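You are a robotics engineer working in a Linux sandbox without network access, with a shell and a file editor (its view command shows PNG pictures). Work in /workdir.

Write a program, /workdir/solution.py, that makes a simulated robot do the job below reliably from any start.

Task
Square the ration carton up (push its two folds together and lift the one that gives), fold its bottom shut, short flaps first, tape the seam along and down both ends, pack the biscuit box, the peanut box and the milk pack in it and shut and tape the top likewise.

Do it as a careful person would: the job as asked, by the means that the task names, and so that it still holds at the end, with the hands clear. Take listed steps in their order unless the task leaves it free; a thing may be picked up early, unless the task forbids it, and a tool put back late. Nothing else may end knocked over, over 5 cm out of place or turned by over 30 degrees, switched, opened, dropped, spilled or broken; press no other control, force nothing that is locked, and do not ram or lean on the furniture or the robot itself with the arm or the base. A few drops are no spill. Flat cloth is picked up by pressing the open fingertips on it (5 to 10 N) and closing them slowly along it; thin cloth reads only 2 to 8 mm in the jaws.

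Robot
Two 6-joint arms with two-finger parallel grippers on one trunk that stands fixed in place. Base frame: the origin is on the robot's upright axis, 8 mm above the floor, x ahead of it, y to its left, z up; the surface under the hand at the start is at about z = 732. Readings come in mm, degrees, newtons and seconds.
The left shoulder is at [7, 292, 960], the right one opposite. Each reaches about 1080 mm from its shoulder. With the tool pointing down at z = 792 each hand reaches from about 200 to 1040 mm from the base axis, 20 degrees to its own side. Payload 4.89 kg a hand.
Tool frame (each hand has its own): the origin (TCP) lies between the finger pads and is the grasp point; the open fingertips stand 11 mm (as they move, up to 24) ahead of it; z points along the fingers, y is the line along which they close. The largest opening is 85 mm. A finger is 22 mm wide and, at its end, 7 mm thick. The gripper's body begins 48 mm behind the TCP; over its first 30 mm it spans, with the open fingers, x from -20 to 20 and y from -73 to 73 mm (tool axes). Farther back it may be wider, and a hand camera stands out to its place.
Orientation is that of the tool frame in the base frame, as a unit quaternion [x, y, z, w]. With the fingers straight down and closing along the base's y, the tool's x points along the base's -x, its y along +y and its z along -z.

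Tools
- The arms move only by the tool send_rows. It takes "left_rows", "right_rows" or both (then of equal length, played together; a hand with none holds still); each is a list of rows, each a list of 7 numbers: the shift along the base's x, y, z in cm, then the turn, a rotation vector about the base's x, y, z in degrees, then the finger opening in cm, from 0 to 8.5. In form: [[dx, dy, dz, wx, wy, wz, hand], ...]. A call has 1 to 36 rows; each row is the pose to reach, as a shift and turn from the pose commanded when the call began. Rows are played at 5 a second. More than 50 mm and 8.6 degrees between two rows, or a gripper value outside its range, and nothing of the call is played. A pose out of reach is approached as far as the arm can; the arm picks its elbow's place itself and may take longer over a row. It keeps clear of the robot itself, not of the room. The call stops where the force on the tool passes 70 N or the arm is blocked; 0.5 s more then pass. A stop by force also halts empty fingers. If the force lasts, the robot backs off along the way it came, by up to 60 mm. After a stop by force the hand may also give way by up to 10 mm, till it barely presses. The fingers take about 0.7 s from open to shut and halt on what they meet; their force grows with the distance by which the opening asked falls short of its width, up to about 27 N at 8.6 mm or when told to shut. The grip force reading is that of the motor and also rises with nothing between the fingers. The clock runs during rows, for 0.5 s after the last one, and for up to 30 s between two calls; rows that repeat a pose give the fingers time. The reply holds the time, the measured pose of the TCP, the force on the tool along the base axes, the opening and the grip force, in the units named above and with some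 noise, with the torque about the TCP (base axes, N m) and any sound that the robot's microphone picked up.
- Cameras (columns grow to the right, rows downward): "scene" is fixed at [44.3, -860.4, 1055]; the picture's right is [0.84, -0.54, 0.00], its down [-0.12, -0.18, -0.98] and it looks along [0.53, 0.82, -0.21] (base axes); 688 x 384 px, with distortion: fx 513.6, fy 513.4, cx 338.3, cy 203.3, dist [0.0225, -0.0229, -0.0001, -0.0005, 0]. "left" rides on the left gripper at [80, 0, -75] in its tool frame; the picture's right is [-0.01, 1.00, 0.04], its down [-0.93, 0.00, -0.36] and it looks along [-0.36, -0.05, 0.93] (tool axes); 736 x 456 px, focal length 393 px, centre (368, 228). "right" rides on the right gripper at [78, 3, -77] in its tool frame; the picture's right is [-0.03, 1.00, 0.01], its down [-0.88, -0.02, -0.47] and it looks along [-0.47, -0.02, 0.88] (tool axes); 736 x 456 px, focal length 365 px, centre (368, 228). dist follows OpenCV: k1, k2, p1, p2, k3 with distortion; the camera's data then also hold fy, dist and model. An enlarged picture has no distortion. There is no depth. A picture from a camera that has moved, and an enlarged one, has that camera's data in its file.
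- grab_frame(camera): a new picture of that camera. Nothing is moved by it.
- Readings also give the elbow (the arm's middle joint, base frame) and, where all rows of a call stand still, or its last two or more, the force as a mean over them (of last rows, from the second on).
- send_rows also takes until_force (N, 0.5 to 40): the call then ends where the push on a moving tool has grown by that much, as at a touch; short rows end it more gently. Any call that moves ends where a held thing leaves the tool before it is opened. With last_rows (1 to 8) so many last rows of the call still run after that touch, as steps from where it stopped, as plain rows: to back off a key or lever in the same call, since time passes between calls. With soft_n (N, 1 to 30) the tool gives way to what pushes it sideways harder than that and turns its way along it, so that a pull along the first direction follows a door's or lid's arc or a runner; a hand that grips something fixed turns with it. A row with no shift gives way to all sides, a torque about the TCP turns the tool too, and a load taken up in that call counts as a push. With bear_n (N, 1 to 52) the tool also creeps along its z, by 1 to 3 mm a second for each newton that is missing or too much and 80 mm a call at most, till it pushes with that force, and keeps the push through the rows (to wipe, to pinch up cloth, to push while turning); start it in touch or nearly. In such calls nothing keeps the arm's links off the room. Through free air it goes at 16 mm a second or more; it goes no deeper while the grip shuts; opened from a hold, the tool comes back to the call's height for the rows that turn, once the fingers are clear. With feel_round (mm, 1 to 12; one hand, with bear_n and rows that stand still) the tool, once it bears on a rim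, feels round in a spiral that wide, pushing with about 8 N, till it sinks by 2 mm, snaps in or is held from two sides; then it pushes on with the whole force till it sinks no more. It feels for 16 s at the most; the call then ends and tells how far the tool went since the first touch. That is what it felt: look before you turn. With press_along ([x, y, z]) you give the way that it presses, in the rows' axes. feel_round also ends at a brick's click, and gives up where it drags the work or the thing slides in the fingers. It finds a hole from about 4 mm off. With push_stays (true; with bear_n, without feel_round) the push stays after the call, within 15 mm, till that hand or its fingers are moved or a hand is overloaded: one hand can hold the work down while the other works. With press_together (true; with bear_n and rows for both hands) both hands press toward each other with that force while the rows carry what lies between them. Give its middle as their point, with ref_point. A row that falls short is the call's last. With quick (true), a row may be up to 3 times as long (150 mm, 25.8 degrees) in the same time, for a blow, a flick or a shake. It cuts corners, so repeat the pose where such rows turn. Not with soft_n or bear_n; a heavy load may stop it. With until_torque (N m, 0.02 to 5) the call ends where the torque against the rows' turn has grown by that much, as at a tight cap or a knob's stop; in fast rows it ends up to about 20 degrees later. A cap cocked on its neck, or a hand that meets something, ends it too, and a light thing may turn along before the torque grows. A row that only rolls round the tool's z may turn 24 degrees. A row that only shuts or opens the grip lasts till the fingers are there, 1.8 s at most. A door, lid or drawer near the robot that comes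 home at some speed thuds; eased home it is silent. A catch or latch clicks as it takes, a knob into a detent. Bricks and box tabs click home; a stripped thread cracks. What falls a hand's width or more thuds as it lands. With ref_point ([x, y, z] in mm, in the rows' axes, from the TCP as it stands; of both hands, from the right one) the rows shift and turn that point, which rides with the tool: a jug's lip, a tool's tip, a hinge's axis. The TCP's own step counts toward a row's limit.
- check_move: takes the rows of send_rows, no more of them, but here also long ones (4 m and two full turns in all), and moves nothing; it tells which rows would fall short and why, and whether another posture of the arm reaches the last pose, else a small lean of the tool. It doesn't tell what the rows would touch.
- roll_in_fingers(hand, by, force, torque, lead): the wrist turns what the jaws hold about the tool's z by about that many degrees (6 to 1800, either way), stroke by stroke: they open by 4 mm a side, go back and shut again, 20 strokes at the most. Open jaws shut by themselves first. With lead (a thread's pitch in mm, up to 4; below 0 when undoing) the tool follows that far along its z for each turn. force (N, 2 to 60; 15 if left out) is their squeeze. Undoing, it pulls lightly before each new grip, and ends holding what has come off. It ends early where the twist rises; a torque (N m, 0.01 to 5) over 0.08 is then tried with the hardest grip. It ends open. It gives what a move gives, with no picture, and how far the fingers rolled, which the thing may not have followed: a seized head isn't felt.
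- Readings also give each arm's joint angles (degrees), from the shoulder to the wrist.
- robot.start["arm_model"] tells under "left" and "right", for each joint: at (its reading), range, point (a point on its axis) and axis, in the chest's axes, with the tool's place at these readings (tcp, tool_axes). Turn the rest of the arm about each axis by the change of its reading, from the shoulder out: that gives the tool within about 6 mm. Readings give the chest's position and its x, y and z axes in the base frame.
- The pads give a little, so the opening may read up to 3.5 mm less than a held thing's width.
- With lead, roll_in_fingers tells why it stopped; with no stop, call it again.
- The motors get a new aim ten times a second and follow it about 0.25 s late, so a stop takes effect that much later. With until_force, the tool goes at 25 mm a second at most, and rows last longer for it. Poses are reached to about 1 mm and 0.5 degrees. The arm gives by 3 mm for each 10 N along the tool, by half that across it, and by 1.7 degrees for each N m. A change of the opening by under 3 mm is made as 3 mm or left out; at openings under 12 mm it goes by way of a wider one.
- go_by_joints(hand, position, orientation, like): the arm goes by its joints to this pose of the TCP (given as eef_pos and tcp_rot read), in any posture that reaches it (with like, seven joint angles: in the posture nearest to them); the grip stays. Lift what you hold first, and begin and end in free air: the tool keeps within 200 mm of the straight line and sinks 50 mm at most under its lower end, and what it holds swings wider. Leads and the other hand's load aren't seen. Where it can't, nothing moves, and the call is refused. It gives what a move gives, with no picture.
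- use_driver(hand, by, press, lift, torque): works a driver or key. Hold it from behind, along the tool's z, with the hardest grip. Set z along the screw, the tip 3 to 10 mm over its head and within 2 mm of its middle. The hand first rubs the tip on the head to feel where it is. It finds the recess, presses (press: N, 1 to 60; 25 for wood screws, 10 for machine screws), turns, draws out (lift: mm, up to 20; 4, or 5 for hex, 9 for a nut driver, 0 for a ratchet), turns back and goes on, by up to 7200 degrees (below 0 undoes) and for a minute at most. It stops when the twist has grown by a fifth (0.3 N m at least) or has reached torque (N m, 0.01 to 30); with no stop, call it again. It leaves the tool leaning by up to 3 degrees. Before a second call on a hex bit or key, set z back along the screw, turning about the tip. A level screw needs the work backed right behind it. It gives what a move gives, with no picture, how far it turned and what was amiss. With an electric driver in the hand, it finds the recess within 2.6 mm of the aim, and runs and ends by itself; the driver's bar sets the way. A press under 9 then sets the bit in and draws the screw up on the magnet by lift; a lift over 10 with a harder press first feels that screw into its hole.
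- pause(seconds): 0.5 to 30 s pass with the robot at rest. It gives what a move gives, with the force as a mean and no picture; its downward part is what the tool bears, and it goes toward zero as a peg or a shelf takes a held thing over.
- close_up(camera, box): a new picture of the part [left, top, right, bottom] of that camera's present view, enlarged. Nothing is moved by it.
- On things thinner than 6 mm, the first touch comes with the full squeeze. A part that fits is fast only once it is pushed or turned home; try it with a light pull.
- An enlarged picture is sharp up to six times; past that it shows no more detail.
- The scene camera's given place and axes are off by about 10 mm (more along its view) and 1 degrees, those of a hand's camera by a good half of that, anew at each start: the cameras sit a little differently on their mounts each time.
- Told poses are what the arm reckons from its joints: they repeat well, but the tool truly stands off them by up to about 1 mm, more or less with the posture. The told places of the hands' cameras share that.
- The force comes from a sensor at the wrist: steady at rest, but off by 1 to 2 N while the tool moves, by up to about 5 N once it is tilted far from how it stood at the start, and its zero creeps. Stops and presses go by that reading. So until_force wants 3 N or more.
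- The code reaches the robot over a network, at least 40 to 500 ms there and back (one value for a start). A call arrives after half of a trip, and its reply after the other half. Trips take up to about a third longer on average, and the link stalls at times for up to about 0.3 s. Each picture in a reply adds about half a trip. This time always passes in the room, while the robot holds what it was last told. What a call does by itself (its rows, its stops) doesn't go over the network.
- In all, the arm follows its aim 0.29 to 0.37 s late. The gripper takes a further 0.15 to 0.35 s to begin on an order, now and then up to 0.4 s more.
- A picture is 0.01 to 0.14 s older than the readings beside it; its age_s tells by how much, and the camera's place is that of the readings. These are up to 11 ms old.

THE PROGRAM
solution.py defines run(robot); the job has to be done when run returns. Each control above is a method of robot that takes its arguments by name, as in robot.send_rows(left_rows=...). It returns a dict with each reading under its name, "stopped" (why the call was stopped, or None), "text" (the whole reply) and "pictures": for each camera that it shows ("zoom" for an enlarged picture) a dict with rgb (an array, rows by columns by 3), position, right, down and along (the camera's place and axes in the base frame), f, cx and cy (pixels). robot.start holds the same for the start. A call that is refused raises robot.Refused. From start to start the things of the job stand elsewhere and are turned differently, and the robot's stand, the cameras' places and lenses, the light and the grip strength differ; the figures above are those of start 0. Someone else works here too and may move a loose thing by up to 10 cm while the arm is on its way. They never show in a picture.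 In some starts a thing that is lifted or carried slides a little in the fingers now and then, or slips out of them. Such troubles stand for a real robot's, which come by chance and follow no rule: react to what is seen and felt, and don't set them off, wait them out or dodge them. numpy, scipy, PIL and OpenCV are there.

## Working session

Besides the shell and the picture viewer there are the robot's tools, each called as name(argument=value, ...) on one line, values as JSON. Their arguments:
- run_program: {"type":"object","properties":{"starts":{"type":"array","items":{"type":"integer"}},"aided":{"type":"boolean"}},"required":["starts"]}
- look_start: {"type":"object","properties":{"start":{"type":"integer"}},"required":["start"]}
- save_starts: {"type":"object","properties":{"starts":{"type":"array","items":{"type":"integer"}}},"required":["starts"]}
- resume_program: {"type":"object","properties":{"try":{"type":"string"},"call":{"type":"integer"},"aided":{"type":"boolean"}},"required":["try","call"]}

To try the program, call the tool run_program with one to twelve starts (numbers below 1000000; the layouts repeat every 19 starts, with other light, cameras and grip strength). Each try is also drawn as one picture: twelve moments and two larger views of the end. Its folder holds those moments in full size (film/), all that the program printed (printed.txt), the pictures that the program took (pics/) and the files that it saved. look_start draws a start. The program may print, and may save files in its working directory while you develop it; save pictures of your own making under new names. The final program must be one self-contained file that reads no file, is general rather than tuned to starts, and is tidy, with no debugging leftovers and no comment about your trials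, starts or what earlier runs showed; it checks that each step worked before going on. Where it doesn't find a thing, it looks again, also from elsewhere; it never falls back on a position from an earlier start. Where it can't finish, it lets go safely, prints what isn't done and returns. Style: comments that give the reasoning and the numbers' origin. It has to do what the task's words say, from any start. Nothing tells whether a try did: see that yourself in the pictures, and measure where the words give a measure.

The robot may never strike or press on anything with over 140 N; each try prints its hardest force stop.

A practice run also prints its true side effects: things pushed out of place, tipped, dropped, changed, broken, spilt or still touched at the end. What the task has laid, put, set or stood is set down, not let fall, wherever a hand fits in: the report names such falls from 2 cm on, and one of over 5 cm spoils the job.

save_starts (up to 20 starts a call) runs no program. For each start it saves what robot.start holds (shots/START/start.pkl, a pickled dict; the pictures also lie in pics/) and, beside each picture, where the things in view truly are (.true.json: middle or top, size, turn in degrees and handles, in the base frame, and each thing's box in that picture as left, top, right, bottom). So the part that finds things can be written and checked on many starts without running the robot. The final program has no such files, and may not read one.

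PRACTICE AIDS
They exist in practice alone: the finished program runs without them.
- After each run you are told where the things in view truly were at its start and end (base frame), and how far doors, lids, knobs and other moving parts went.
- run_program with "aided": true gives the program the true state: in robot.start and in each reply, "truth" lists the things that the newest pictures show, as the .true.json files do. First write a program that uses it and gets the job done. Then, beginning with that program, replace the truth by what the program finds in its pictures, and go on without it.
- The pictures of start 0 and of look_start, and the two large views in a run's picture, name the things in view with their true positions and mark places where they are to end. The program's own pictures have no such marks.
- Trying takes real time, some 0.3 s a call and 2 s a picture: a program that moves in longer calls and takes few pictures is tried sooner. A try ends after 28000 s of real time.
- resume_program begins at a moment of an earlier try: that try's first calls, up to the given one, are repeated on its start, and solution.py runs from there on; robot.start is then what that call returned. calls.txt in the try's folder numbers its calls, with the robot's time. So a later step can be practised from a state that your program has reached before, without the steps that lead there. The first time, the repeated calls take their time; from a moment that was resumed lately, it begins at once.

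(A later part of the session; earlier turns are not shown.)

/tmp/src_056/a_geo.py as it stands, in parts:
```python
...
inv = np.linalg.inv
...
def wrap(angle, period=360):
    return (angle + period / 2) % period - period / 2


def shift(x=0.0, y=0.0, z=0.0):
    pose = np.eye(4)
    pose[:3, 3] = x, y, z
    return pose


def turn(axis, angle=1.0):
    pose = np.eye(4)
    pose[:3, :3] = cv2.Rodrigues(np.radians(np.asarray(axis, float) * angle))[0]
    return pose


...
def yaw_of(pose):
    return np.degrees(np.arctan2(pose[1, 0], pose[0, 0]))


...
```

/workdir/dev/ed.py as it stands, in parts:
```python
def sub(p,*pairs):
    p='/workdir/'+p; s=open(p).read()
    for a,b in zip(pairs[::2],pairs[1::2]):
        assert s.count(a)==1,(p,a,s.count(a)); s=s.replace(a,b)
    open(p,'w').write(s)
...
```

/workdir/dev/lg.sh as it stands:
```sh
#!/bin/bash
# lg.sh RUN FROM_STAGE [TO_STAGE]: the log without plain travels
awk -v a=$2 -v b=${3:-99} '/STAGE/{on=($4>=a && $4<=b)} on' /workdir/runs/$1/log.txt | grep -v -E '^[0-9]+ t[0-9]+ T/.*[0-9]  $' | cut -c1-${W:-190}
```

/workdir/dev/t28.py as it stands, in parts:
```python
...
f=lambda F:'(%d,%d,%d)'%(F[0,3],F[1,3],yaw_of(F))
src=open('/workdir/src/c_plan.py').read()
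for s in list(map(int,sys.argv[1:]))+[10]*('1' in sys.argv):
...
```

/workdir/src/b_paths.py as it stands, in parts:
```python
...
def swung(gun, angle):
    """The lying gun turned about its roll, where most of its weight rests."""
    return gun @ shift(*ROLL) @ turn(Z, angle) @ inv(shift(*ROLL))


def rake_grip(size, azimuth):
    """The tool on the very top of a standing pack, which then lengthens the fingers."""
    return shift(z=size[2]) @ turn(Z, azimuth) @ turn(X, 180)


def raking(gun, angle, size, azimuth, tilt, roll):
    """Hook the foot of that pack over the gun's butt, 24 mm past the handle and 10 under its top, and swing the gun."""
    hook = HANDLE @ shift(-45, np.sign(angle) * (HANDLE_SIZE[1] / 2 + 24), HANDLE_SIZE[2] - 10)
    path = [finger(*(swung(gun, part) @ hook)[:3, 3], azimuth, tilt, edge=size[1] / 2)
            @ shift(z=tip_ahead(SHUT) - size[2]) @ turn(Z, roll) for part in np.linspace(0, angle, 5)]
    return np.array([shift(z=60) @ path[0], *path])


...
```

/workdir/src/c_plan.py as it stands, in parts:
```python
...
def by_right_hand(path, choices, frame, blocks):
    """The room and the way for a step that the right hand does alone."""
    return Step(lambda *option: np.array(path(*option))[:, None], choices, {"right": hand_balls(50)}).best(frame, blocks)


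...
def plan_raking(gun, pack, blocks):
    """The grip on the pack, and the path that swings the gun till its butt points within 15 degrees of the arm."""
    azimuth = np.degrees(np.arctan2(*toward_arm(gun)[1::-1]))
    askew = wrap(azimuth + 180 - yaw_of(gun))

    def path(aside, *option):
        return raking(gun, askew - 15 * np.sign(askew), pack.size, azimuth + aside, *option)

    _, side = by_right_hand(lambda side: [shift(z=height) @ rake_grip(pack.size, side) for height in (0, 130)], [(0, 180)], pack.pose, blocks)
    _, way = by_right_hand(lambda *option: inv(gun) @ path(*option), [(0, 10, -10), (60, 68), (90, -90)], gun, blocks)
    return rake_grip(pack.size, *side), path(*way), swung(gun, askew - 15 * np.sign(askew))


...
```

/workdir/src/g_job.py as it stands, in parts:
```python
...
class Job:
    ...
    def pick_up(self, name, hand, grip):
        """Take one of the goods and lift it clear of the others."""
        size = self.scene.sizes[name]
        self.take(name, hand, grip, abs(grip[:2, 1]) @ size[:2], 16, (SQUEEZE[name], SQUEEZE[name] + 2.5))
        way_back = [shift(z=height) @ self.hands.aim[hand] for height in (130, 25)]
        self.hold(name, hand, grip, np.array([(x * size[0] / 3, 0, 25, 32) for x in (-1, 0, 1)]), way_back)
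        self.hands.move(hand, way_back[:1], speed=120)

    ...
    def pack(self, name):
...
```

```bash
cd /workdir && cat src/e_hands.py && sed -n 95,251p src/a_geo.py
```

```text
# ------------------------------------------------------------------------------------ the hands

def sight(target, azimuth, tilt, distance, roll):
    """The tool's pose with its camera at that azimuth, tilt and distance from a target. The target lies
    20 degrees off the tool's axis, in the part of the picture that the fingers leave free."""
    return (place(*target, azimuth) @ turn(Y, tilt) @ turn(Z, roll - azimuth) @ turn(X, 180) @ shift(z=-distance)
            @ turn(Y, 20) @ shift(-79, 0, 76))


GIVE = 0.25                 # mm a newton: between the arm's stated give along the tool and across it
NOTHING = np.zeros((0, 4))
PARKED = {"left": finger(430, 330, 1090, 180, 0), "right": finger(400, -620, 1090, 180, 0)}


class Hands:
    """Both arms: the poses commanded, moves along paths and round obstacles, and pictures."""

    def __init__(self, robot):
        self.robot, self.reading = robot, robot.start
        self.aim = {hand: self.pose(hand) for hand in HANDS}
        self.opening = {hand: min(OPEN, self.width(hand)) for hand in HANDS}
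        self.load = dict.fromkeys(HANDS, NOTHING)       # what a hand holds, as balls in its frame
        self.cameras = {hand: Camera() for hand in HANDS}
        self.heard = []

    def pose(self, hand):
        pose = shift(*self.reading[hand + "_eef_pos"])
        pose[:3, :3] = Rotation.from_quat(self.reading[hand + "_tcp_rot"]).as_matrix()
        return pose

    def force(self, hand):
        return np.array(self.reading[hand + "_ft_force"], float)

    def width(self, hand):
        return self.reading[hand + "_gripper_width"]

    def squeeze(self, hand):
        return self.reading[hand + "_gripper_force"]

    def tool(self, hand, opening=None):
        return np.vstack([hand_balls(self.width(hand) if opening is None else opening), self.load[hand]])

    def balls(self, hand):
        centres, radii, _ = arm_balls(hand, self.pose(hand)[None], hand_balls(self.width(hand)))
        return np.c_[centres[0], radii]

    def note(self, reply):
        self.reading = {**self.reading, **reply}
        self.heard += reply.get("heard", "").replace(",", " ").split()
        return reply

    def hear(self, sound):
        """How often that sound came since the last time of asking."""
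        count, self.heard = self.heard.count(sound), []
        return count

    def wait(self, seconds):
        self.note(self.robot.pause(seconds=seconds))

    def view(self, hand):
        picture = self.note(self.robot.grab_frame(camera=hand))["pictures"][hand]
        return View(self.cameras[hand], picture, np.vstack([self.balls(each) for each in HANDS]))

    def rows(self, hands, steps):
        rows = {hand + "_rows": [] for hand in hands}
        for k, hand in enumerate(hands):
            last = np.zeros(3)
            for step, twist in (difference(self.aim[hand], poses[k]) for poses in steps):
                # Past half a turn the rotation vector has to grow on instead of flipping over.
                last = twist * (1 - 360 / norm(twist)) if norm(twist - last) > 180 else twist
                rows[hand + "_rows"].append([*(step / 10).tolist(), *last.tolist(), self.opening[hand] / 10])
        return rows

    def can_follow(self, route):
        """Ask the robot, which knows its own body better than the model does, about all but the last step."""
        steps = refine(route, 30, 6)[:-1]
        with contextlib.suppress(self.robot.Refused):
            if steps:
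                reply = self.note(self.robot.check_move(**self.rows(HANDS, steps[::1 + len(steps) // 36])))
                return "hand would fall short" not in reply["text"]
        return True

    def move(self, who, path, speed=220.0, spin=40.0, hold=0, opening=None, carrying=False, **options):
        """Follow a path: poses for one hand, or tuples of poses for a tuple of hands. Speeds are per second
        and hold counts rows at the end. Tells whether a touch, asked for by until_force, ended it."""
        hands, path = ((who,), [[pose] for pose in path]) if who in HANDS else (who, list(path))
        if opening is not None:
            self.opening.update(dict.fromkeys(hands, float(np.clip(opening, SHUT, OPEN))))
        steps = refine([[self.aim[hand] for hand in hands]] + path, speed / 5, spin / 5)
        steps += steps[-1:] * hold
        for first in range(0, len(steps), 36):
            part, meant = steps[first:first + 36], dict(self.aim)
            try:
                reply = self.note(self.robot.send_rows(**self.rows(hands, part), **options))
            except self.robot.Refused as refusal:
                raise Trouble(f"a move was refused ({refusal})") from None
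            meant.update(zip(hands, part[-1]))
            # A stop or a pose out of reach leaves the command where the tool is.
            short = "out of reach" in reply["text"] or "would meet" in reply["text"]
            let_go = bool(reply["stopped"]) and "left the tool" in reply["text"]
            loose = HANDS if let_go else hands if reply["stopped"] or short else ()
            self.aim = {hand: self.pose(hand) if hand in loose else meant[hand] for hand in HANDS}
            for hand in HANDS:      # fingers that reach the opening asked hold nothing
                if len(self.load[hand]) and (let_go and f"({hand} hand)" in reply["text"] or self.width(hand) < self.opening[hand] + 0.3):
                    self.load[hand] = NOTHING
                    raise Trouble("the load slipped from the fingers")
            if let_go and carrying:
                raise Trouble("the carton slipped from the hands")
            if let_go:
                return self.carry_on(hands, meant, steps[first:], speed, spin, options)
            if reply["stopped"] and "until_force" in options:
                return True
            if reply["stopped"]:
                raise Trouble(f"a move was stopped ({reply['stopped']})")
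            if short and max(norm(self.aim[hand][:3, 3] - meant[hand][:3, 3]) for hand in hands) > 12:
                raise OutOfReach("an arm did not reach its pose")
        return False

    def carry_on(self, hands, meant, steps, speed, spin, options):
        """Open fingers that leave the card count as losing a held thing, which halts both arms."""
        for hand in set(HANDS) - set(hands):
            self.move(hand, [meant[hand]], speed=40)
        reached = np.argmin([norm(poses[0][:3, 3] - self.aim[hands[0]][:3, 3]) for poses in steps[:36]])
        return self.move(hands, steps[reached:], speed, spin, **options)

    def touch(self, hand, beyond, force=4.0):
        """Go toward a pose till the hand meets something, and tell whether it did."""
        return self.move(hand, [beyond], speed=15, spin=10, hold=1, until_force=force)

    def press(self, hand, path, force, direction, speed=40):
        """Follow a path while bearing on a surface. The command creeps along as far as the hand went and
        the arm gave."""
        self.move(hand, path, speed, hold=5, bear_n=force, press_along=direction.tolist())
        creep = (self.pose(hand) - self.aim[hand])[:3, 3] @ direction + GIVE * force
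        self.aim[hand] = shift(*creep * direction) @ self.aim[hand]

    def grip(self, who, opening):
        hands = (who,) if who in HANDS else who
        if any(abs(self.opening[hand] - opening) > 0.1 for hand in hands):
            self.move(hands, [[self.aim[hand] for hand in hands]], hold=2, opening=opening)

    def routes(self, start, goal):
        """Ways from one posture to another, the plainest first: straight, over the top, one hand after
        the other, and by way of the parking poses or of poses scattered round the straight way."""
        def raised(poses, height):
            return [shift(z=height * (norm(a - b) > 1)) @ pose for pose, a, b in zip(poses, start, goal)]

        yield [start, goal]
        parked, scatter = [PARKED[hand] for hand in HANDS], np.random.default_rng(0)
        for height in (50, 120, 220):
            yield [start, raised(start, height), raised(goal, height), goal]
        for height in (0, 60, 160):
            up, over = raised(start, height), raised(goal, height)
            for via in ([up[0], over[1]], [over[0], up[1]]):
                yield [start, up, via, over, goal]
        for attempt in range(240):
            up, over = raised(start, scatter.uniform(0, 160)), raised(goal, scatter.uniform(0, 160))
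            via = []
            for a, b, rest in zip(up, over, parked):
                pose = blend(blend(a, b, scatter.uniform()), rest, min(1, scatter.uniform(0, 1.5)))
                pose = shift(*scatter.normal(0, attempt / 2, 3)) @ pose @ turn(scatter.normal(0, attempt / 8, 3))
                via.append(pose if norm(a - b) > 1 else a)
            yield [start, up, via, over, goal]

    def travel(self, goals, blocks, table, opening=None, spin=42.0):
        """Go through free air to the poses given by hand; the other hand stays as it is."""
        hands = tuple(hand for hand in HANDS if hand in goals)
        start = [self.aim[hand] for hand in HANDS]
        goal = [goals.get(hand, self.aim[hand]) for hand in HANDS]
        tools = {hand: self.tool(hand, max(self.width(hand), (opening or 0) * (hand in goals))) for hand in HANDS}

        def room(postures):
            return gaps(dict(zip(HANDS, np.swapaxes(postures, 0, 1))), tools, blocks, table, hands)

        # Ask for 20 mm in every gap all the way, but near the ends for no more than they have themselves.
        # Ways that give this come first; then the best of those that at least touch nothing.
        def free_routes():
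            first, last, tight = room([start]), room([goal]), []
            for route in self.routes(start, goal):
                found = room(refine(route, 20, 6))
                count = np.arange(found.shape[1])
                spare = (found - np.minimum(np.minimum(first + 2 * count, last + 2 * count[::-1]), 20)).min()
                if spare > -4:
                    yield route
                elif (found > np.minimum(np.minimum(first, last) - 8, 0)).all():
                    tight.append((-spare, len(tight), route))
            yield from (route for _, _, route in sorted(tight))

        chosen = next(filter(self.can_follow, itertools.islice(free_routes(), 8)), None)
        if chosen is None:
            raise OutOfReach("there is no free way for the arms")
        self.move(hands, [[pose for hand, pose in zip(HANDS, poses) if hand in goals] for poses in chosen[1:]],
                  spin=spin, hold=1, opening=opening)
        # In free air the reading is the better guide, so the next move takes out what error is left.
        self.aim.update({hand: self.pose(hand) for hand in hands})

    def viewpoint(self, hand, target, wish, other, blocks, table, enough):
        """The pose nearest to the wish (azimuth, tilt, distance, roll) that leaves the arm enough room, with
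        the other hand at its pose and nothing in the line of sight."""
        changes = np.array(list(itertools.product((0, -25, 25, -60, 60), (0, -12, 12, -25, 25), (0, -60, 70, 150),
                                                  (0, -30, 30, -65, 65, -110, 110))))
        poses = np.array([sight(target, *values) for values in wish + changes])
        both_poses = {each: (poses if each == hand else np.broadcast_to(other, poses.shape))[:, None] for each in HANDS}
        room = clearance(both_poses, {each: self.tool(each, OPEN) for each in HANDS}, blocks, table, (hand,))[:, 0]
        rays = np.linspace(apply(poses, [(79, 0, -76)])[:, 0], target, 16, axis=1)
        for block in blocks:
            if block.distance(np.asarray(target)) > 0:
                room = np.minimum(room, np.maximum(15 + block.distance(rays[:, :-1]).min(1), 8))
        return poses[np.argmax(np.minimum(room, enough) - abs(changes) @ (0.08, 0.15, 0.03, 0.04))]


    return fine


def past_corner(a, b):
    return np.hypot(np.maximum(a, 0), np.maximum(b, 0)) + np.minimum(np.maximum(a, b), 0)


class Block:
    """A cuboid of that size standing on the origin of its pose; its upright edges may be rounded."""

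    def __init__(self, pose, size, rounding=0.0):
        self.pose, self.size, self.rounding = pose, np.asarray(size, float), rounding

    def distance(self, points):
        x, y, z = np.moveaxis(abs((points - self.pose[:3, 3]) @ self.pose[:3, :3] - self.size * Z / 2) - self.size / 2, -1, 0)
        return past_corner(past_corner(x + self.rounding, y + self.rounding) - self.rounding, z)

    def corners(self):
        return apply(self.pose, self.size * list(itertools.product((-.5, .5), (-.5, .5), (0, 1))))


# ----------------------------------------------------------------------------------- the things

# The carton is a standard slotted case; the creases hinge at the board's inner face.
LENGTH, WIDTH, HEIGHT, BOARD, FLAP = 210.0, 140.0, 114.5, 3.5, 71.0
END, SIDE = LENGTH / 2 + BOARD, WIDTH / 2 + BOARD       # from its middle to the walls' outer faces
CREASE = 55.5                                           # from its middle to a long flap's crease
SHORT_DROP = 4.0                                        # the short flaps hinge that much lower
SPAN = CREASE + FLAP                                    # from its middle to the open flaps' edges
RIM_INVERTED, RIM_UPRIGHT = SPAN + CREASE, HEIGHT / 2 + CREASE      # upper creases over the table
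# The flat's frame lies under the middle of its lower long wall, x toward the fold that gives,
# y toward the top flaps. A standing carton's frame lies under its middle, x along the seam.
FLAT_MIDDLE = shift(WIDTH / 2)
FLAT_SIZE = (LENGTH + WIDTH, 2 * SPAN, 11.0)

# The tape gun's frame: on the side plate that it lies on, x toward the nose.
ROLL, ROLL_RADIUS, HUB_RADIUS, ROLL_TOP = (36.0, 9.5), 54.5, 38.0, 54.0
ROLLER, ROLLER_RADIUS, TAPE_WIDTH = (141.0, -50.0, 28.0), 12.5, 48.0
HANDLE, HANDLE_SIZE = shift(-87, -18, 13), (127.0, 21.0, 30.0)
GUN_BALLS = np.array([[36, 9, 28, 58], [95, -22, 28, 34], [135, -44, 28, 29], [-132, -18, 28, 22]], float)
NOSE = shift(ROLLER[0] + ROLLER_RADIUS, ROLLER[1])
ON_ROLL = shift(z=2 * ROLLER[2]) @ turn(X, 180)          # as it may lie after a fall

# The leaflet is an A3 sheet on a stand; its frame lies under the middle of its lower edge, x to its back.
LEAFLET_WIDTH, LEAFLET_HEIGHT, LEAFLET_LEAN = 420.0, 297.0, 27.0


def gun_blocks(pose):
    return [Block(pose @ shift(*ROLL), (110, 110, 58), 55), Block(pose @ place(108, -26, 0, -35), (104, 56, 54), 20),
            Block(pose @ HANDLE, HANDLE_SIZE)]


def leaflet_blocks(pose):
    return [Block(pose @ turn(Y, LEAFLET_LEAN) @ shift(60), (120, LEAFLET_WIDTH, LEAFLET_HEIGHT))]


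def outline(length, width, z=0.0, count=6):
    """Points round a level rectangle."""
    ring = np.array([[1, 1], [-1, 1], [-1, -1], [1, -1], [1, 1]]) * [length / 2, width / 2]
    points = np.concatenate([np.linspace(a, b, count, endpoint=False) for a, b in zip(ring, ring[1:])])
    return np.c_[points, np.full(len(points), z)]


# ------------------------------------------------------------------------------------- the arms

# Link lengths and places are those of robot.start["arm_model"]; the radii wrap the visible shells.
UPPER_ARM, FOREARM, WRIST_SIDE, WRIST_LINK, WRIST_TO_TCP = 425.0, 392.0, 134.0, 100.0, 242.0
ARM_BASE = {"left": np.array([60.0, 420.0, 960.0]), "right": np.array([60.0, -420.0, 960.0])}
UPPER_BALLS, FORE_BALLS, ARM_BALLS = 8, 19, 28          # where each part ends in an arm's list of balls
LINK_MARGIN = 30.0                                      # what the controller keeps round a link; grippers may come closer
OPEN, SHUT = 85.0, 0.0
PAD = 11.0                                              # half a finger's width


def tip_ahead(opening):
    """How far the fingertips stand ahead of the TCP; the linkage draws them back as it opens."""
    return np.interp(opening, (0, 22, 45, 65, 85), (24.2, 24, 22, 18, 11))


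def hand_balls(opening):
    """Gripper, camera and plug block as balls (x, y, z, radius) in the tool's frame."""
    wide = opening / OPEN
    jaw = [(opening / 2 + 2, tip_ahead(opening) - 8, 9), (opening / 2 + 6, -6, 12),
           (20 + 37 * wide, -32, 18), (42 + 13 * wide, -62, 20)]
    body = [(0, 0, -75, 30), (0, 0, -120, 40), (0, 0, -165, 40), (79, 0, -92, 20), (-38, 0, -97, 24)]
    return np.array([(0, s * y, z, r) for y, z, r in jaw for s in (1, -1)] + body, float)


def ball_gap(a, a_radii, b, b_radii, margin):
    square = (a * a).sum(2)[:, :, None] + (b * b).sum(2)[:, None] - 2 * a @ b.transpose(0, 2, 1)
    return (np.sqrt(np.maximum(square, 0)) - (a_radii[:, None] + b_radii + margin)).min((1, 2))


def arm_balls(hand, poses, tool):
    """Solve the elbow-up posture along one path or several. Returns, for one pose after the other, the balls of
    arm and tool and what is left to the joints' ends and to the robot's own body, a degree counting as 3 mm."""
    def dot(a, b):
        return (a * b).sum(1)

    side, base = (1 if hand == "left" else -1), ARM_BASE[hand]
    length, poses = poses.shape[-3], poses.reshape(-1, 4, 4)
    x, z = poses[:, :3, 0], poses[:, :3, 2]
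    wrist = poses[:, :3, 3] - WRIST_TO_TCP * z
    out = wrist - base
    pan = np.arctan2(out[:, 1], out[:, 0]) + side * np.arcsin(np.minimum(1, WRIST_SIDE / norm(out[:, :2], axis=1)))
    ahead = np.stack([np.cos(pan), np.sin(pan), 0 * pan], 1)
    across = np.cross(Z, ahead)
    link = np.cross(z, across)
    link /= norm(link, axis=1, keepdims=True) + 1e-9
    knuckle = wrist - WRIST_LINK * link
    far, high = dot(knuckle - base, ahead), knuckle[:, 2] - base[2]
    stretch = np.hypot(far, high)
    bend = np.arccos(np.clip((stretch ** 2 - UPPER_ARM ** 2 - FOREARM ** 2) / (2 * UPPER_ARM * FOREARM), -1, 1))
    lift = np.arctan2(far, high) - np.arctan2(FOREARM * np.sin(bend), UPPER_ARM + FOREARM * np.cos(bend))
    elbow = base + UPPER_ARM * (ahead * np.sin(lift)[:, None] + Z * np.cos(lift)[:, None])
    pitch = np.degrees(lift + bend + np.arctan2(link[:, 2], dot(link, ahead)))
    swing = np.degrees(np.arccos(abs(dot(z, across)).clip(0, 1)))
    roll = np.degrees(np.unwrap(np.arctan2(dot(x, np.cross(link, z)), -dot(x, link)).reshape(-1, length))).ravel()

    inner, cuff = -side * 138 * across, knuckle + side * 127 * across
    links = [(base + inner, elbow + inner, 55, 8), (elbow + inner / 2, elbow, 55, 2), (elbow, cuff, 42, 9),
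             (cuff, knuckle, 44, 4), (knuckle - 25 * link, wrist, 44, 4), (wrist - 45 * z, wrist, 42, 1)]
    balls = np.concatenate([np.linspace(a, b, n, axis=1) for a, b, _, n in links] + [apply(poses, tool[:, :3])], 1)
    radii = np.concatenate([[r] * n for _, _, r, n in links] + [tool[:, 3]])

    # The body: a mast behind the middle, the bench under both arms, and the arm's own foot.
    mast = norm(balls[..., :2] - (-35, 0), axis=2) - 50
    bench = np.maximum(balls[..., 0] - 175, balls[..., 2] - 800)
    foot = np.maximum(norm(balls[..., :2] - base[:2], axis=2) - 65, balls[..., 2] - 1030)
    foot[:, :FORE_BALLS] = np.inf
    spare = [1.5 * (810 - stretch), stretch - 152, 3 * (swing - 18), 3 * (170 - abs(roll)), 3 * (165 - abs(pitch - 103)),
             (np.minimum.reduce([mast, bench, foot]) - radii).min(1),
             ball_gap(balls[:, :UPPER_BALLS], radii[:UPPER_BALLS], balls[:, ARM_BALLS:], radii[ARM_BALLS:], LINK_MARGIN)]
    return balls, radii, spare


def gaps(poses, tools, blocks, table, moving=HANDS):
    """Every gap that matters, in mm, at each posture of one path or several: to the joints' ends, the robot itself
    and the things. poses and tools are dicts by hand; a hand that is not moving only counts as being in the other's way."""
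    spare, arms = [], []
    for hand in poses:
        balls, radii, own = arm_balls(hand, np.asarray(poses[hand]), tools[hand])
        arms.append((balls, radii))
        if hand in moving:
            low, low_radii = balls[:, FORE_BALLS - 3:], radii[FORE_BALLS - 3:]
            spare += own + [(balls[:, :ARM_BALLS, 2] - radii[:ARM_BALLS]).min(1) - table]
            spare += [(block.distance(low) - low_radii).min(1) for block in blocks]
    if len(arms) == 2:
        (a, ra), (b, rb) = arms
        spare.append(ball_gap(a, ra, b, rb, LINK_MARGIN * (np.minimum.outer(range(len(ra)), range(len(rb))) < ARM_BALLS)))
    return np.array(spare)


def clearance(poses, *others):
    """The least of the gaps at each posture."""
    return gaps(poses, *others).min(0).reshape(np.shape(next(iter(poses.values())))[:-2])
```

```bash
cd /workdir && grep -n "OVER\b\|OVER =" src/b_paths.py; sed -n '/^def goods_grip/,/^def goods_slot/p;/^def swung/,$p' src/b_paths.py | head -120; W=170 dev/lg.sh 057_start67 3 | grep -v raising | awk '$1>=259 && $1<=269' | cut -c1-170
```

```text
118:OVER = (100.0, 75.0)        # how far over its grip a hand waits: for the goods, and for the gun
167:            for part, height in ((0, OVER[1]), (0, 0), (0.15, 120), (0.5, 240), (1, 310))]
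204:HANDOVER = -20.0            # where the roller waits, with enough tape down to hold both flaps
220:    return [gun_at(HANDOVER - 10, top + 70, elevation), gun_at(HANDOVER - 10, top + 24, elevation),
def goods_grip(size, azimuth, pitch, offset):
    """The tool's pose in the frame of a box or pack. The wrist pitches away from the camera, so that
    camera and plug block both fit between the carton's long walls; a tall pack is taken a little deeper."""
    return turn(Z, azimuth) @ shift(offset, 0, size[2] - (8 if size[2] > 60 else -1)) @ turn(Y, -pitch) @ turn(X, 180)


OVER = (100.0, 75.0)        # how far over its grip a hand waits: for the goods, and for the gun
OVER_SLOT = 195.0           # that far over its slot a thing clears the upright flaps


def box_drag(size, azimuth, tilt):
    """The fingertips on the middle of a box's top."""
    return finger(0, 0, size[2], azimuth, tilt, edge=PAD * np.sign(tilt))


def goods_slot(end, azimuth):
def swung(gun, angle):
    """The lying gun turned about its roll, where most of its weight rests."""
    return gun @ shift(*ROLL) @ turn(Z, angle) @ inv(shift(*ROLL))


def rake_grip(size, azimuth):
    """The tool on the very top of a standing pack, which then lengthens the fingers."""
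    return shift(z=size[2]) @ turn(Z, azimuth) @ turn(X, 180)


def raking(gun, angle, size, azimuth, tilt, roll):
    """Hook the foot of that pack over the gun's butt, 24 mm past the handle and 10 under its top, and swing the gun."""
    hook = HANDLE @ shift(-45, np.sign(angle) * (HANDLE_SIZE[1] / 2 + 24), HANDLE_SIZE[2] - 10)
    path = [finger(*(swung(gun, part) @ hook)[:3, 3], azimuth, tilt, edge=size[1] / 2)
            @ shift(z=tip_ahead(SHUT) - size[2]) @ turn(Z, roll) for part in np.linspace(0, angle, 5)]
    return np.array([shift(z=60) @ path[0], *path])


def gun_at(along, height, elevation):
    """The upright gun with its roller's axis over the seam. It runs toward +x and its handle rises
    from there by the elevation."""
    return shift(along, 0, height) @ turn(Y, 180 - elevation) @ turn(X, -90) @ shift(*np.negative(ROLLER))


TAB = 56.0                  # how far down each end wall the roller goes; the leaflet shows about half way
AT_WALL = END + ROLLER_RADIUS
BLADE_CLEAR, CUT = 44.0, 53.0   # elevations: the blade just clears the last wall, and it bites
HANDOVER = -20.0            # where the roller waits, with enough tape down to hold both flaps
ON_SEAM, ON_END = 8.0, 7.0  # the tape sticks from about 4 N on, and a moving sensor is off by up to 2 N


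def gun_on(end, height, elevation, force):
    """Where to send the gun for its roller to bear on the far (-1) or the near (1) end wall. The roller is on
    a long lever: it gives by 2 mm a newton across the gun and by 0.25 along it. From about 6 N on the
    fingers yield too, which takes up any error in the wall's place."""
    normal, axis = np.array([end, 0]), np.array([cosd(elevation), sind(elevation)])
    give = force * (2 * normal - 1.75 * (normal @ axis) * axis)
    return gun_at(*((end * AT_WALL, height) - give), elevation)


def tape_start(rim, elevation):
    """The gun's way from over the seam to the foot of the strip."""
    top = top_of(rim)
    return [gun_at(HANDOVER - 10, top + 70, elevation), gun_at(HANDOVER - 10, top + 24, elevation),
            gun_at(-AT_WALL - 14, top + 28, elevation), gun_at(-AT_WALL - 14, top - TAB, elevation)]


def tape_end(rim):
    """The gun's way off the carton after the cut."""
    top = top_of(rim)
    return [gun_at(AT_WALL + 16, top - TAB + 4, CUT), gun_at(AT_WALL + 16, top + 20, 62), gun_at(AT_WALL, top + 70, 75)]


259 # fit still_there/glance/slide_to_work (812.2 63.5 747.8 163.3) [40.4 33.  96.4] 0.85 from (813.8 63.9 747.8 164.4)
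259 # spot find/still_there/glance (705.8 -44.1 747.8 0.0) 0.00
259 # fit still_there/glance/slide_to_work (705.8 -44.1 747.8 0.0) [40 33 95] 0.00 from 
259 # still milk pack glance/slide_to_work/persist 0.85
262 = W89 B 0 0 0 0 T 0 0 - 0 M[ 767.5 -130.   876. ]
265 = W89 B 0 0 0 0 T 0 - 0 0 C[697, -146, 876] y-76.0 t90 M[ 767.5 -130.   876. ]
268 = W89 B 0 0 0 0 T 0 0 0 0 C[697, -146, 876] y-76.0 t90 M[ 767.5 -130.   876. ]
268 # spot find/locate/find_again (807.8 81.9 747.8 0.0) 0.26
268 # fit locate/find_again/rake (812.1 64.1 747.8 164.4) [40.9 33.3 97.2] 0.92 from 
268 # PRINT Letting go, because there is no free way for the arms.
269 t472 let_go/persist L(0.3 -0.5 0.5) R(0.0 1.0 0.3) g32,28 w 0.0 0.0  
```

```bash
cd /workdir && cat src/f_scene.py
```

```text
# ------------------------------------------------------------------------------------ the scene

OTHER = {"left": "right", "right": "left"}


def nearer_hand(point):
    """The gun lies far out on the right; for all else the left arm has the freer side."""
    return "left" if point[1] > -200 else "right"


class Scene:
    """Where the things are, kept up to date by looking."""

    def __init__(self, hands):
        self.hands = hands
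        self.table = 738.0          # the stated height, good to 10 mm until it has been seen and felt
        self.pose, self.sizes, self.blocks = {}, {}, {}
        self.shapes = {name: faces[0] for name, faces in FACES.items()}
        self.fallen = set()         # what has slipped from a hand and may now lie anywhere, on any face
        self.calibration = None     # the views of the flat, and its pose in them

    def obstacles(self, *without):
        return [block for name, blocks in self.blocks.items() if name not in without for block in blocks]

    def travel(self, goals, *without, **options):
        self.hands.travel(goals, self.obstacles(*without), self.table, **options)

    def look(self, **wishes):
        """A view by each hand named, as (target, wish for the viewpoint). An idle hand makes way. If the arms
        cannot get there they try roomier poses, and at worst look from where they are."""
        for enough in (30, 90):
            poses = {hand: self.hands.aim[hand] if len(self.hands.load[hand]) else PARKED[hand] for hand in HANDS}
            for hand, (target, wish) in wishes.items():
                poses[hand] = self.hands.viewpoint(hand, target, wish, poses[OTHER[hand]], self.obstacles(), self.table, enough)
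            with contextlib.suppress(OutOfReach):
                self.travel({hand: poses[hand] for hand in HANDS if not len(self.hands.load[hand])}, opening=SHUT)
                break
        return [self.hands.view(hand) for hand in wishes]

    def look_with_both(self, target, azimuth, tilt, distance, roll):
        """The wish is for the left hand; the right one mirrors it."""
        return self.look(left=(target, (azimuth, tilt, distance, roll)), right=(target, (-azimuth, tilt, distance, -roll)))

    def look_round(self, hand, target, *wishes):
        """Views by one hand, each (azimuth from the arm's foot, tilt, distance)."""
        foot = np.degrees(np.arctan2(*(ARM_BASE[hand] - target)[1::-1]))
        return [self.look(**{hand: (target, (foot + azimuth, tilt, distance, foot + azimuth))})[0]
                for azimuth, tilt, distance in wishes]

    def keep(self, name, pose, sizes=()):
        self.pose[name], self.sizes[name] = pose, sizes
        makers = {"gun": gun_blocks, "leaflet": leaflet_blocks}
        self.blocks[name] = makers[name](pose) if name in makers else [Block(pose.copy(), sizes)]

    def keep_carton(self, shape, pose, sizes=None):
        corners = np.concatenate([corners for _, corners in shape.solids(*(shape.sizes if sizes is None else sizes))])
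        low, high = corners.min(0), corners.max(0)
        self.shapes["carton"], self.pose["carton"], self.sizes["carton"] = shape, pose, sizes
        self.blocks["carton"] = [Block(pose @ shift(*(low + high)[:2] / 2), (*(high - low)[:2], high[2]))]

    def survey(self):
        """Find everything. Until the leaflet is known, the hands stay above its height."""
        self.blocks["unknown"] = [Block(place(850, -150, self.table, 0), (1200, 1800, 255))]
        self.hands.grip(HANDS, SHUT)
        views = []
        for ahead, apart in ((520, 200), (830, 200), (380, 80), (680, 380)):
            views += self.look(**{hand: ((ahead, side * apart - 180, self.table), (180, 20, 560, 180))
                                  for hand, side in zip(HANDS, (1, -1))})
            flat, score = spot(views, FLAT.patches, self.table, (650, -150), 480, range(0, 360, 6))
            if len(views) > 2 and score > 0.4:
                break
        else:
            raise Trouble("the flat carton was not found")

        # Seen from several sides and with the wrists rolled, the flat shows how the cameras really sit.
        middle = (flat @ FLAT_MIDDLE)[:3, 3]
        for wish in ((140, 28, 540, 230), (110, 38, 560, 120), (80, 22, 470, 20), (150, 20, 310, 150)):
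            views += self.look_with_both(middle, *wish)
        flat, _, _ = settle(views, FLAT, flat, rise=15, reaches=(30, 16, 8, 4), cameras=list(self.hands.cameras.values()))
        self.table, self.calibration = flat[2, 3], (views[:], flat.copy())
        self.keep_carton(FLAT, flat)

        self.find_leaflet(views, middle)
        self.blocks["unknown"] = [Block(place(850, -150, self.table, 0), (1200, 1800, 110))]
        for name in FACES:
            self.search(name, views, middle, 560)
        del self.blocks["unknown"]

    def find_leaflet(self, views, middle):
        """It stands somewhere behind the work. The views that this takes are added to those given."""
        for side in (0, -250, 250):
            views += self.look_with_both(middle + (300, side, 60), 160, 35, 600, 170)
            leaflet, score = spot(views, LEAFLET.patches, self.table, middle, 520, range(-90, 91, 3), self.blocks["carton"])
            if score > 0.3:
                return self.keep("leaflet", leaflet)
        raise Trouble("the leaflet, which the arms have to keep clear of, was not found")

    def set_table(self, height):
        """Take over the height that was felt, which also tells how far forward the cameras sit."""
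        if self.calibration:
            (views, flat), self.calibration = self.calibration, None
            settle(views, FLAT, shift(z=height - flat[2, 3]) @ flat, cameras=list(self.hands.cameras.values()))
        for pose in list(self.pose.values()) + [block.pose for block in self.obstacles()]:
            pose[2, 3] += height - self.table
        self.table = height

    def bench(self):
        under = [block.corners() for name in ("carton", *FACES) for block in self.blocks[name][:1]]
        return Bench(self.table, np.vstack(under + [apply(self.pose["leaflet"], outline(0, LEAFLET_WIDTH))]))

    def faces(self, name):
        return FACES[name] if name in self.fallen else [self.shapes[name]]

    def search(self, name, views, middle, reach):
        """Spot a small thing in the views so far, within reach of a point, and confirm it from close by;
        failing that, look over more of the table."""
        wrong = []
        for azimuth in (90, -90, 135, 45, -45, -135):
            taken = self.obstacles("unknown", "leaflet", name) + wrong[-2:]
            pose, score = max((spot(views, shape.patches, self.table, middle, reach, range(0, shape.period, 10), taken)
                               for shape in self.faces(name)), key=lambda result: result[1])
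            if score > FAINT and self.locate(name, pose):
                return
            wrong.append(Block(pose, (90, 90, 60)))
            target = middle + 0.68 * reach * (X * cosd(azimuth) + Y * sind(azimuth))
            views += self.look_round(nearer_hand(target), target, (0, 35, 480))
        raise Trouble(f"the {name} was not found")

    def locate(self, name, near):
        """Measure a small thing from close by. Tells whether it is there, within 130 mm of that pose."""
        target, taken = near[:3, 3] + 30 * Z, self.obstacles("unknown", "leaflet", name)
        hand, distance = nearer_hand(target), 400 if name == "gun" else 300
        views, best, enough = [], (None, None, 0), 0.42 if name == "gun" else 0.55
        for sides in (((50, 38), (-50, 38), (0, 10)), ((0, 45), (110, 30), (-110, 30))):
            views += self.look_round(hand, target, *[(*side, distance) for side in sides])
            # The newest views alone tell more if it was moved meanwhile.
            for some, shape in itertools.product({len(views), 3}, self.faces(name)):
                best = max(best, (*find(views[-some:], shape, self.table, target, 130, taken), shape), key=lambda result: result[2])
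            if best[2] > 0.7:
                break
        if best[2] > enough:
            self.keep(name, *best[:2])
            self.shapes[name] = best[3]
            self.fallen.discard(name)
        return best[2] > enough

    def locate_carton(self, *others):
        """Measure the carton, which the last step has left about as it is known to be, or in one of the other shapes."""
        expected, views = self.pose["carton"], []
        for wish in ((120, 40, 480, 120), (165, 35, 540, 165), (70, 35, 540, 70)):
            views += self.look_with_both(self.blocks["carton"][0].corners().mean(0), *wish)
            found = [(self.shapes["carton"], *settle(views, self.shapes["carton"], expected))]
            if found[0][3] < 0.6:
                yaws = yaw_of(expected) + np.arange(-60, 61, 6)
                found += [(shape, *find(views[-4:], shape, self.table, expected[:3, 3], 150, yaws=yaws))
                          for shape in (self.shapes["carton"], *others)]
            shape, pose, sizes, support = max(found, key=lambda result: result[3])
            if support > (0.6 if len(views) < 6 else 0.4):
                return self.keep_carton(shape, pose, sizes)
        raise Trouble("the carton does not look as it should")

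    def find_again(self, name):
        if name == "carton":
            self.locate_carton()
        elif name in self.fallen or not self.locate(name, self.pose[name]):
            last = self.pose[name][:3, 3]
            self.search(name, self.look_round(nearer_hand(last), last, (30, 25, 520), (-30, 25, 520)), last, 340)

    def still_there(self, name, hands):
        """How well the cameras of those hands, from where they are, see a thing in its known place."""
        views, shape, known = [self.hands.view(hand) for hand in hands], self.shapes[name], self.pose[name]
        pose, _, support = settle(views, shape, known, self.sizes[name], reaches=(8, 4))
        if name in GOODS:           # a box that has moved lengthwise still fits with its long edges
            elsewhere, _, better = find(views, shape, self.table, known[:3, 3], 110, self.obstacles("leaflet", name))
            pose = elsewhere if better > support + 0.05 else pose
        return support if norm((pose - known)[:3, 3]) < 9 else 0.0

    def glance(self, name):
        """See that a small thing is where it was, and find it again if not."""
        target = self.pose[name][:3, 3] + 30 * Z
        hand = nearer_hand(target)
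        self.look_round(hand, target, (0, 25, 320))
        if self.still_there(name, [hand]) < 0.5:
            self.find_again(name)

    def lies_in_carton(self, name):
        middle = self.pose["carton"][:3, 3]
        views = self.look_round(nearer_hand(middle), middle + 30 * Z, (60, 10, 440), (-60, 10, 440))
        return any(spot(views, shape.patches, self.table + 2 * BOARD, middle, 70, range(0, 180, 10))[1] > 3 * FAINT for shape in FACES[name])

    def looks_bare(self, rim):
        """Whether the far end, the seam or the near end is seen to lack tape."""
        carton, top, yaw = self.pose["carton"], top_of(rim), yaw_of(self.pose["carton"])
        far, near = apply(carton, [(-END - 65, 0, top - 20), (END, 0, top - 20)])
        views = self.look(right=(far, (yaw + 180, 15, 190, yaw + 90))) + self.look(left=(near, (yaw, 45, 270, yaw - 60)))
        down = top - np.linspace(12, 56, 8)
        return any(bare_share(views, carton, points, normal) > 0.25 for points, normal in (
            ([(-END, 0, z) for z in down], -X), ([(x, 0, top) for x in np.linspace(-95, 95, 20)], Z), ([(END, 0, z) for z in down], X)))
```

```bash
cd /workdir && python3 - <<'E'
import sys; sys.path.insert(0,'dev')
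from ed import *
sub('src/b_paths.py','''def rake_grip(size, azimuth):
    """The tool on the very top of a standing pack, which then lengthens the fingers."""
    return shift(z=size[2]) @ turn(Z, azimuth) @ turn(X, 180)
''','''def rake_grip(size, azimuth, pitch):
    """The tool on the very top of a standing pack, which then lengthens the fingers."""
    return shift(z=size[2]) @ turn(Z, azimuth) @ turn(X, 180) @ turn(Y, pitch)
''')
sub('src/c_plan.py','''    def path(aside, *option):
        return raking(gun, askew - 15 * np.sign(askew), pack.size, azimuth + aside, *option)

    _, side = by_right_hand(lambda side: [shift(z=height) @ rake_grip(pack.size, side) for height in (0, 130)], [(0, 180)], pack.pose, blocks)
    _, way = by_right_hand(lambda *option: inv(gun) @ path(*option), [(0, 10, -10), (60, 68), (90, -90)], gun, blocks)
    return rake_grip(pack.size, *side), path(*way), swung(gun, askew - 15 * np.sign(askew))
''','''    angle = askew - 15 * np.sign(askew)
    _, (side, pitch) = by_right_hand(lambda *option: [shift(z=height) @ rake_grip(pack.size, *option) for height in (0, LIFT)],
                                     [(0, 180), (0, 15, -15, 28, -28)], pack.pose, blocks)

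    def path(aside, *option):
        return raking(gun, angle, pack.size, azimuth + aside, *option) @ turn(Y, pitch)

    _, way = by_right_hand(lambda *option: inv(gun) @ path(*option), [(0, 10, -10, 20, -20), (60, 68), (90, -90)], gun, blocks)
    return rake_grip(pack.size, side, pitch), path(*way), swung(gun, angle)
''','''    askew = wrap(azimuth + 180 - yaw_of(gun))

    angle''','''    askew = wrap(azimuth + 180 - yaw_of(gun))
    angle''')
sub('src/b_paths.py','''OVER_SLOT = 195.0 ''','''LIFT = 130.0                # lifted that far, one of the goods clears the others
OVER_SLOT = 195.0 ''')
sub('src/g_job.py','for height in (130, 25)]','for height in (LIFT, 25)]')
E
cat dev/tB.py; ls dev/*.py | tr '\n' ' '; cat dev/tail.py | head -120
```

```text
__name__='x'
exec(open('/workdir/dev/tplan.py').read())
f=lambda F:'(%d,%d,%d)'%(F[0,3],F[1,3],round(yaw_of(F))%360)
def show(rim,w,B,blocks):
    st=closing_steps(rim)
    if rim==RIM_INVERTED: st['over']=turning_step((0,1),(1,-1))
    return '%.0f %s %d %s'%(w,f(B),st['tape end'].best(B,blocks)[1][-1],{k:round(r) for k,v in st.items() if (r:=v.best(B,blocks)[0])<10} or '')
for s in map(int,sys.argv[1:]):
    t=time.time(); bench,flat,gun,leaf,goods=scene(s); rest=leaflet_blocks(leaf)+list(goods.values()); home=gun
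    wa,A,ways=plan_erecting(bench,flat,1,gun_blocks(gun)+rest); note=''
    if gun_reach(gun)<0:
        bl=rest+[Block(A,(2*END,2*SIDE,2*SPAN))]
        r,way=plan_readying(gun,bl)
        if r<-5:
            m=goods['milk pack']; g,p,gun=plan_raking(gun,m,[b for b in bl if b is not m]); r,way=plan_readying(gun,bl)
        gun=way[0][-1]; note+='tow %.0f %s'%(r,f(gun))
    blocks=gun_blocks(gun)+rest; t1=time.time()
    w,B,ways=plan_work(bench,A,RIM_INVERTED,blocks); t2=time.time()
    R=[(plan_filling(bench,B,list(zip(goods.values(),e)),blocks),e) for e in ((1,-1,0),(-1,1,0))]
    (wc,route),ends=max(R,key=lambda r:r[0][0]-12*bool(r[0][1])); C=route[-1] if route else B
    wd,D,ways=plan_work(bench,C,RIM_UPRIGHT,blocks[:4])
    if gun is not home:
        bl=rest[:1]+[Block(D,(2*END,2*SIDE,HEIGHT))]; rt,g=plan_returning(gun,home,bl); note+=' back %s %.0f'%(f(rt[-1]),Towing(gun).best(rt[-1],bl)[0])
    pickle.dump((A,B,45,wa,w,C,wc),open('/workdir/dev/B%d.pkl'%s,'wb'))
    print(s,'B',show(RIM_INVERTED,w,B,blocks),'C',f(C) if route else 'stay',[round(plan_packing(g,e,C,[b for b in blocks if b is not g]+opened_carton(C))[0]) for g,e in zip(goods.values(),ends)],'D',show(RIM_UPRIGHT,wd,D,blocks[:4]),'' if ways['slide'] else 'stay',note,'%.0fs'%(t2-t1),flush=True)
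dev/cstat.py dev/e1.py dev/e10.py dev/e11.py dev/e12.py dev/e13.py dev/e14.py dev/e15.py dev/e16.py dev/e17.py dev/e18.py dev/e19.py dev/e2.py dev/e20.py dev/e21.py dev/e22.py dev/e23.py dev/e3.py dev/e4.py dev/e5.py dev/e6.py dev/e7.py dev/e8.py dev/e9.py dev/ed.py dev/feas.py dev/fitbody.py dev/fits.py dev/fitself.py dev/geo.py dev/kin.py dev/lay.py dev/lib0.py dev/mktruth.py dev/mont.py dev/off.py dev/st.py dev/t1.py dev/t10.py dev/t11.py dev/t12.py dev/t13.py dev/t14.py dev/t15.py dev/t16.py dev/t17.py dev/t18.py dev/t19.py dev/t2.py dev/t20.py dev/t21.py dev/t22.py dev/t23.py dev/t24.py dev/t25.py dev/t26.py dev/t27.py dev/t28.py dev/t29.py dev/t3.py dev/t30.py dev/t4.py dev/t5.py dev/t6.py dev/t7.py dev/t8.py dev/t9.py dev/tB.py dev/tabs.py dev/tail.py dev/tdraw.py dev/tmap.py dev/tplan.py dev/vis0.py dev/vs.py dev/x1.py dev/x_body.py dev/x_drop.py dev/x_ends.py dev/x_fell.py dev/x_grip.py dev/x_wall.py dev/x_zoom.py 

# ---- dev only: record views, trace calls, save the state at each stage
import pickle as _pk, time as _time, traceback as _tb, inspect as _ins, io as _io, base64 as _b64
_D={'views':[],'n':0,'truth':[],'T':{},'fits':[]}; _STATE=_NONE=None; _STOP=999
def _P(p): return '(%.1f %.1f %.1f %.1f)'%(*p[:3,3],yaw_of(p))
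def _wrap(owner,name,after):
    old=owner[name] if isinstance(owner,dict) else getattr(owner,name)
    def new(*a,**k):
        r=old(*a,**k); after(r,*a,**k); return r
    if isinstance(owner,dict): owner[name]=new
    else: setattr(owner,name,new)
def _tag():
    return '/'.join([f.function for f in _ins.stack(0) if f.function not in('new','_tag','_view','_note','look','look_round','look_with_both','view','run','_run','<module>','note','move','<lambda>','<listcomp>','go','hover_both','_fit','_run_code','_run_module_as_main')][:3]).replace('travel/travel','T')
def _angles(T):
    T={t['name'].replace('ration carton ',''):t for t in T}; g=lambda n:'%d'%T[n]['now'] if n in T and 'now' in T[n] else '-'; c=T.get('ration carton')
    return 'W'+g('right wall')+' B '+' '.join(g(x+' bottom flap') for x in('left','right','front','back'))+' T '+' '.join(g(x+' top flap') for x in('left','right','front','back'))+(' C%s y%s t%s'%([int(x) for x in c['centre']],c['yaw'],c['tilt']) if c else '')+(' M%s'%((np.array(T['left wall']['centre'])+T['right wall']['centre'])/2) if 'left wall' in T and 'right wall' in T else '')
def _note(r,s,reply):
    _D['n']+=1
    if reply.get('truth') and reply.get('pictures'):
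        _D['truth'].append((_D['n'],reply['truth'])); a=_angles(reply['truth'])
        for t in reply['truth']:
            if 'carton' not in t['name'] and t['centre'][2]<900:
                c=(np.array(t['centre']),t.get('yaw'),t.get('tilt')); o=_D['T'].get(t['name'],c); _D['T'][t['name']]=c
                if norm(o[0]-c[0])>12: _LOG.write('%d = MOVED %s %s -> %s\n'%(_D['n'],t['name'],o,c))
        if a!=_D.get('a') and a.count('-')<14: _LOG.write('%d = %s\n'%(_D['n'],a)); _D['a']=a
    x=[l for l in reply['text'].split('\n') if l.startswith('stopped') or 'out of reach' in l or 'would meet' in l]
    if 'left_eef_pos' not in reply and not reply.get('pictures') and ('hand would' in reply['text'] or _D['n']<8): _say('CHECK',_tag(),reply['text'][:150].replace('\n',' | '))
    if 'left_eef_pos' in reply:
        F=lambda h:'(%.1f %.1f %.1f)'%tuple(s.force(h))
        _LOG.write('%d t%.0f %s L%s R%s g%.0f,%.0f w %.1f %.1f %s %s\n'%(_D['n'],reply['clock'],_tag(),F('left'),F('right'),reply['left_gripper_force'],reply['right_gripper_force'],s.width('left'),s.width('right'),reply.get('heard',''),[l.replace('the force on the tool changed by as much as was asked','touch').split('; the commanded')[0][:200] for l in x] or ''))
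def _view(v,s,hand): v.n=_D['n']; _D['views'].append(dict(n=_D['n'],hand=hand,tag=_tag(),balls=np.vstack([s.balls(h) for h in HANDS]),poses={h:s.pose(h) for h in HANDS},known=dict(_D['job'].scene.pose)))
def _say(*a): _LOG.write('%d # %s\n'%(_D['n'],' '.join(map(str,a))))
def _fit(r,views,shape,pose,*a,**k):
    if 'find' in _tag().split('/') or 'genexpr' in _tag(): return
    _say('fit',_tag(),_P(r[0]),np.round(r[1],1),'%.2f'%r[2],'from',_P(pose) if np.ndim(pose) else '')
    _D['fits'].append(dict(n=_D['n'],tag=_tag(),views=[v.n for v in views],solids=[(c,apply(r[0],q)) for c,q in shape.solids(*r[1])],pose=r[0],sizes=r[1],support=r[2],start=pose))
_wrap(Hands,'note',_note); _wrap(Hands,'view',_view); _wrap(globals(),'settle',_fit); _wrap(globals(),'find',_fit)
_wrap(globals(),'spot',lambda r,*a,**k:_say('spot',_tag(),_P(r[0]),'%.2f'%r[1]))
_wrap(Job,'way',lambda r,s,n:_say('way',n,r,'%.0f'%s.steps[n].best(s.carton,s.scene.obstacles('carton'))[0]))
_wrap(globals(),'plan_erecting',lambda r,*a:_say('plan A %.0f'%r[0],_P(r[1])))
_wrap(globals(),'plan_work',lambda r,*a:_say('plan B %.0f'%r[0],_P(r[1])))
_wrap(globals(),'plan_packing',lambda r,*a:'best' in _tag() or _say('plan pick %.0f'%r[0],r[1]))
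_wrap(globals(),'plan_filling',lambda r,*a:_say('plan C %.0f'%r[0],_P(r[1][-1]) if r[1] else 'stay'))
_wrap(Scene,'looks_bare',lambda r,*a:_say('tape bare',r))
_wrap(Job,'run_tape',lambda r,*a:_say('tape heard',r))
_wrap(Scene,'still_there',lambda r,s,n,h:_say('still',n,_tag(),'%.2f'%r))
_print=print
def print(*a,**k):
    _print(*a,**k)
    if '_LOG' in globals(): _say('PRINT',*a)
_wrap(Scene,'set_table',lambda r,s,h:_say('table %.1f'%h))
_wrap(globals(),'fit_held_gun',lambda r,v,t,g:_say('held gun',np.round(apply(g@inv(r[0]),[ROLLER])-ROLLER,1),'%.2f'%r[1]))
_wrap(globals(),'gun_raising',lambda r,*a:_say('raising',8*(len(r)-2)))
_cs=carton_shape
def carton_shape(*a):
    s=_cs(*a); s.args=a; return s
_oe=on_end_shape
def on_end_shape(*a):
    s=_oe(*a); s.args=a; return s
def _named(): return {**globals(),**{n+'+'*k:f for n in GOODS for k,f in enumerate(FACES[n])}}
class _Save(_pk.Pickler):
    def persistent_id(s,o):
        if o is _D['job'].hands.robot: return ('robot',)
        if o is not None and o is _D['job'].scene.calibration: return ('name','_NONE')
        if isinstance(o,Shape) and hasattr(o,'args'): return ('shape',tuple(map(float,o.args)))
        if isinstance(o,(type,Shape)):
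            for k,v in _named().items():
                if v is o and k!='Rotation': return ('name',k)
class _Load(_pk.Unpickler):
    def persistent_load(s,p): return s.robot if p[0]=='robot' else (carton_shape if len(p[1])>1 else on_end_shape)(*p[1]) if p[0]=='shape' else _named()[p[1]]
def _steps(job):
    job.steps={'spread':SPREADING,**closing_steps(RIM_INVERTED if _D['first']<9 else RIM_UPRIGHT),**(erecting_steps(job.order) if job.order else {})}
_stages=Job.stages; _init=Job.__init__
def _new_init(job,robot):
    _init(job,robot); _D['job']=job; _D['first']=0
    if _STATE:
        u=_Load(_io.BytesIO(_b64.b64decode(_STATE))); u.robot=robot; _D['first'],_D['n'],d=u.load()
        for k in('hands','scene'): d[k].__dict__={**getattr(job,k).__dict__,**d[k].__dict__}
        job.__dict__.update(d); _steps(job); job.hands.reading={**job.hands.reading,**robot.start}
def _new_stages(job):
    def wrapped(k,name,f):
        def new():
            if _D['n']>950: raise KeyboardInterrupt
            if _D.get('k')==k: return f()
            _D['k']=k
            job.hands.reading={a:b for a,b in job.hands.reading.items() if a not in('pictures','truth','arm_model','text')}
            _Save(open('state%02d.pkl'%k,'wb')).dump((k,_D['n'],{a:b for a,b in job.__dict__.items() if a!='steps'}))
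            _say('STAGE',k,name)
            if k>=_STOP: raise KeyboardInterrupt
            f()
        return name,new
    return [wrapped(k,*s) for k,s in enumerate(_stages(job))][_D['first']:]
Job.__init__=_new_init; Job.stages=_new_stages
_run=run
def run(robot):
    global _LOG
    _LOG=open('log.txt','w',buffering=1); t=_time.time()
    try: _run(robot)
    except KeyboardInterrupt: pass
    except Exception: _tb.print_exc()
    job=_D.pop('job'); h,s=job.hands,job.scene
    _D.update(casts={k:c.casts for k,c in h.cameras.items()},error={k:c.error for k,c in h.cameras.items()},pose=s.pose,sizes=s.sizes)
    _pk.dump(_D,open('views.pkl','wb')); print('real',round(_time.time()-t))
```

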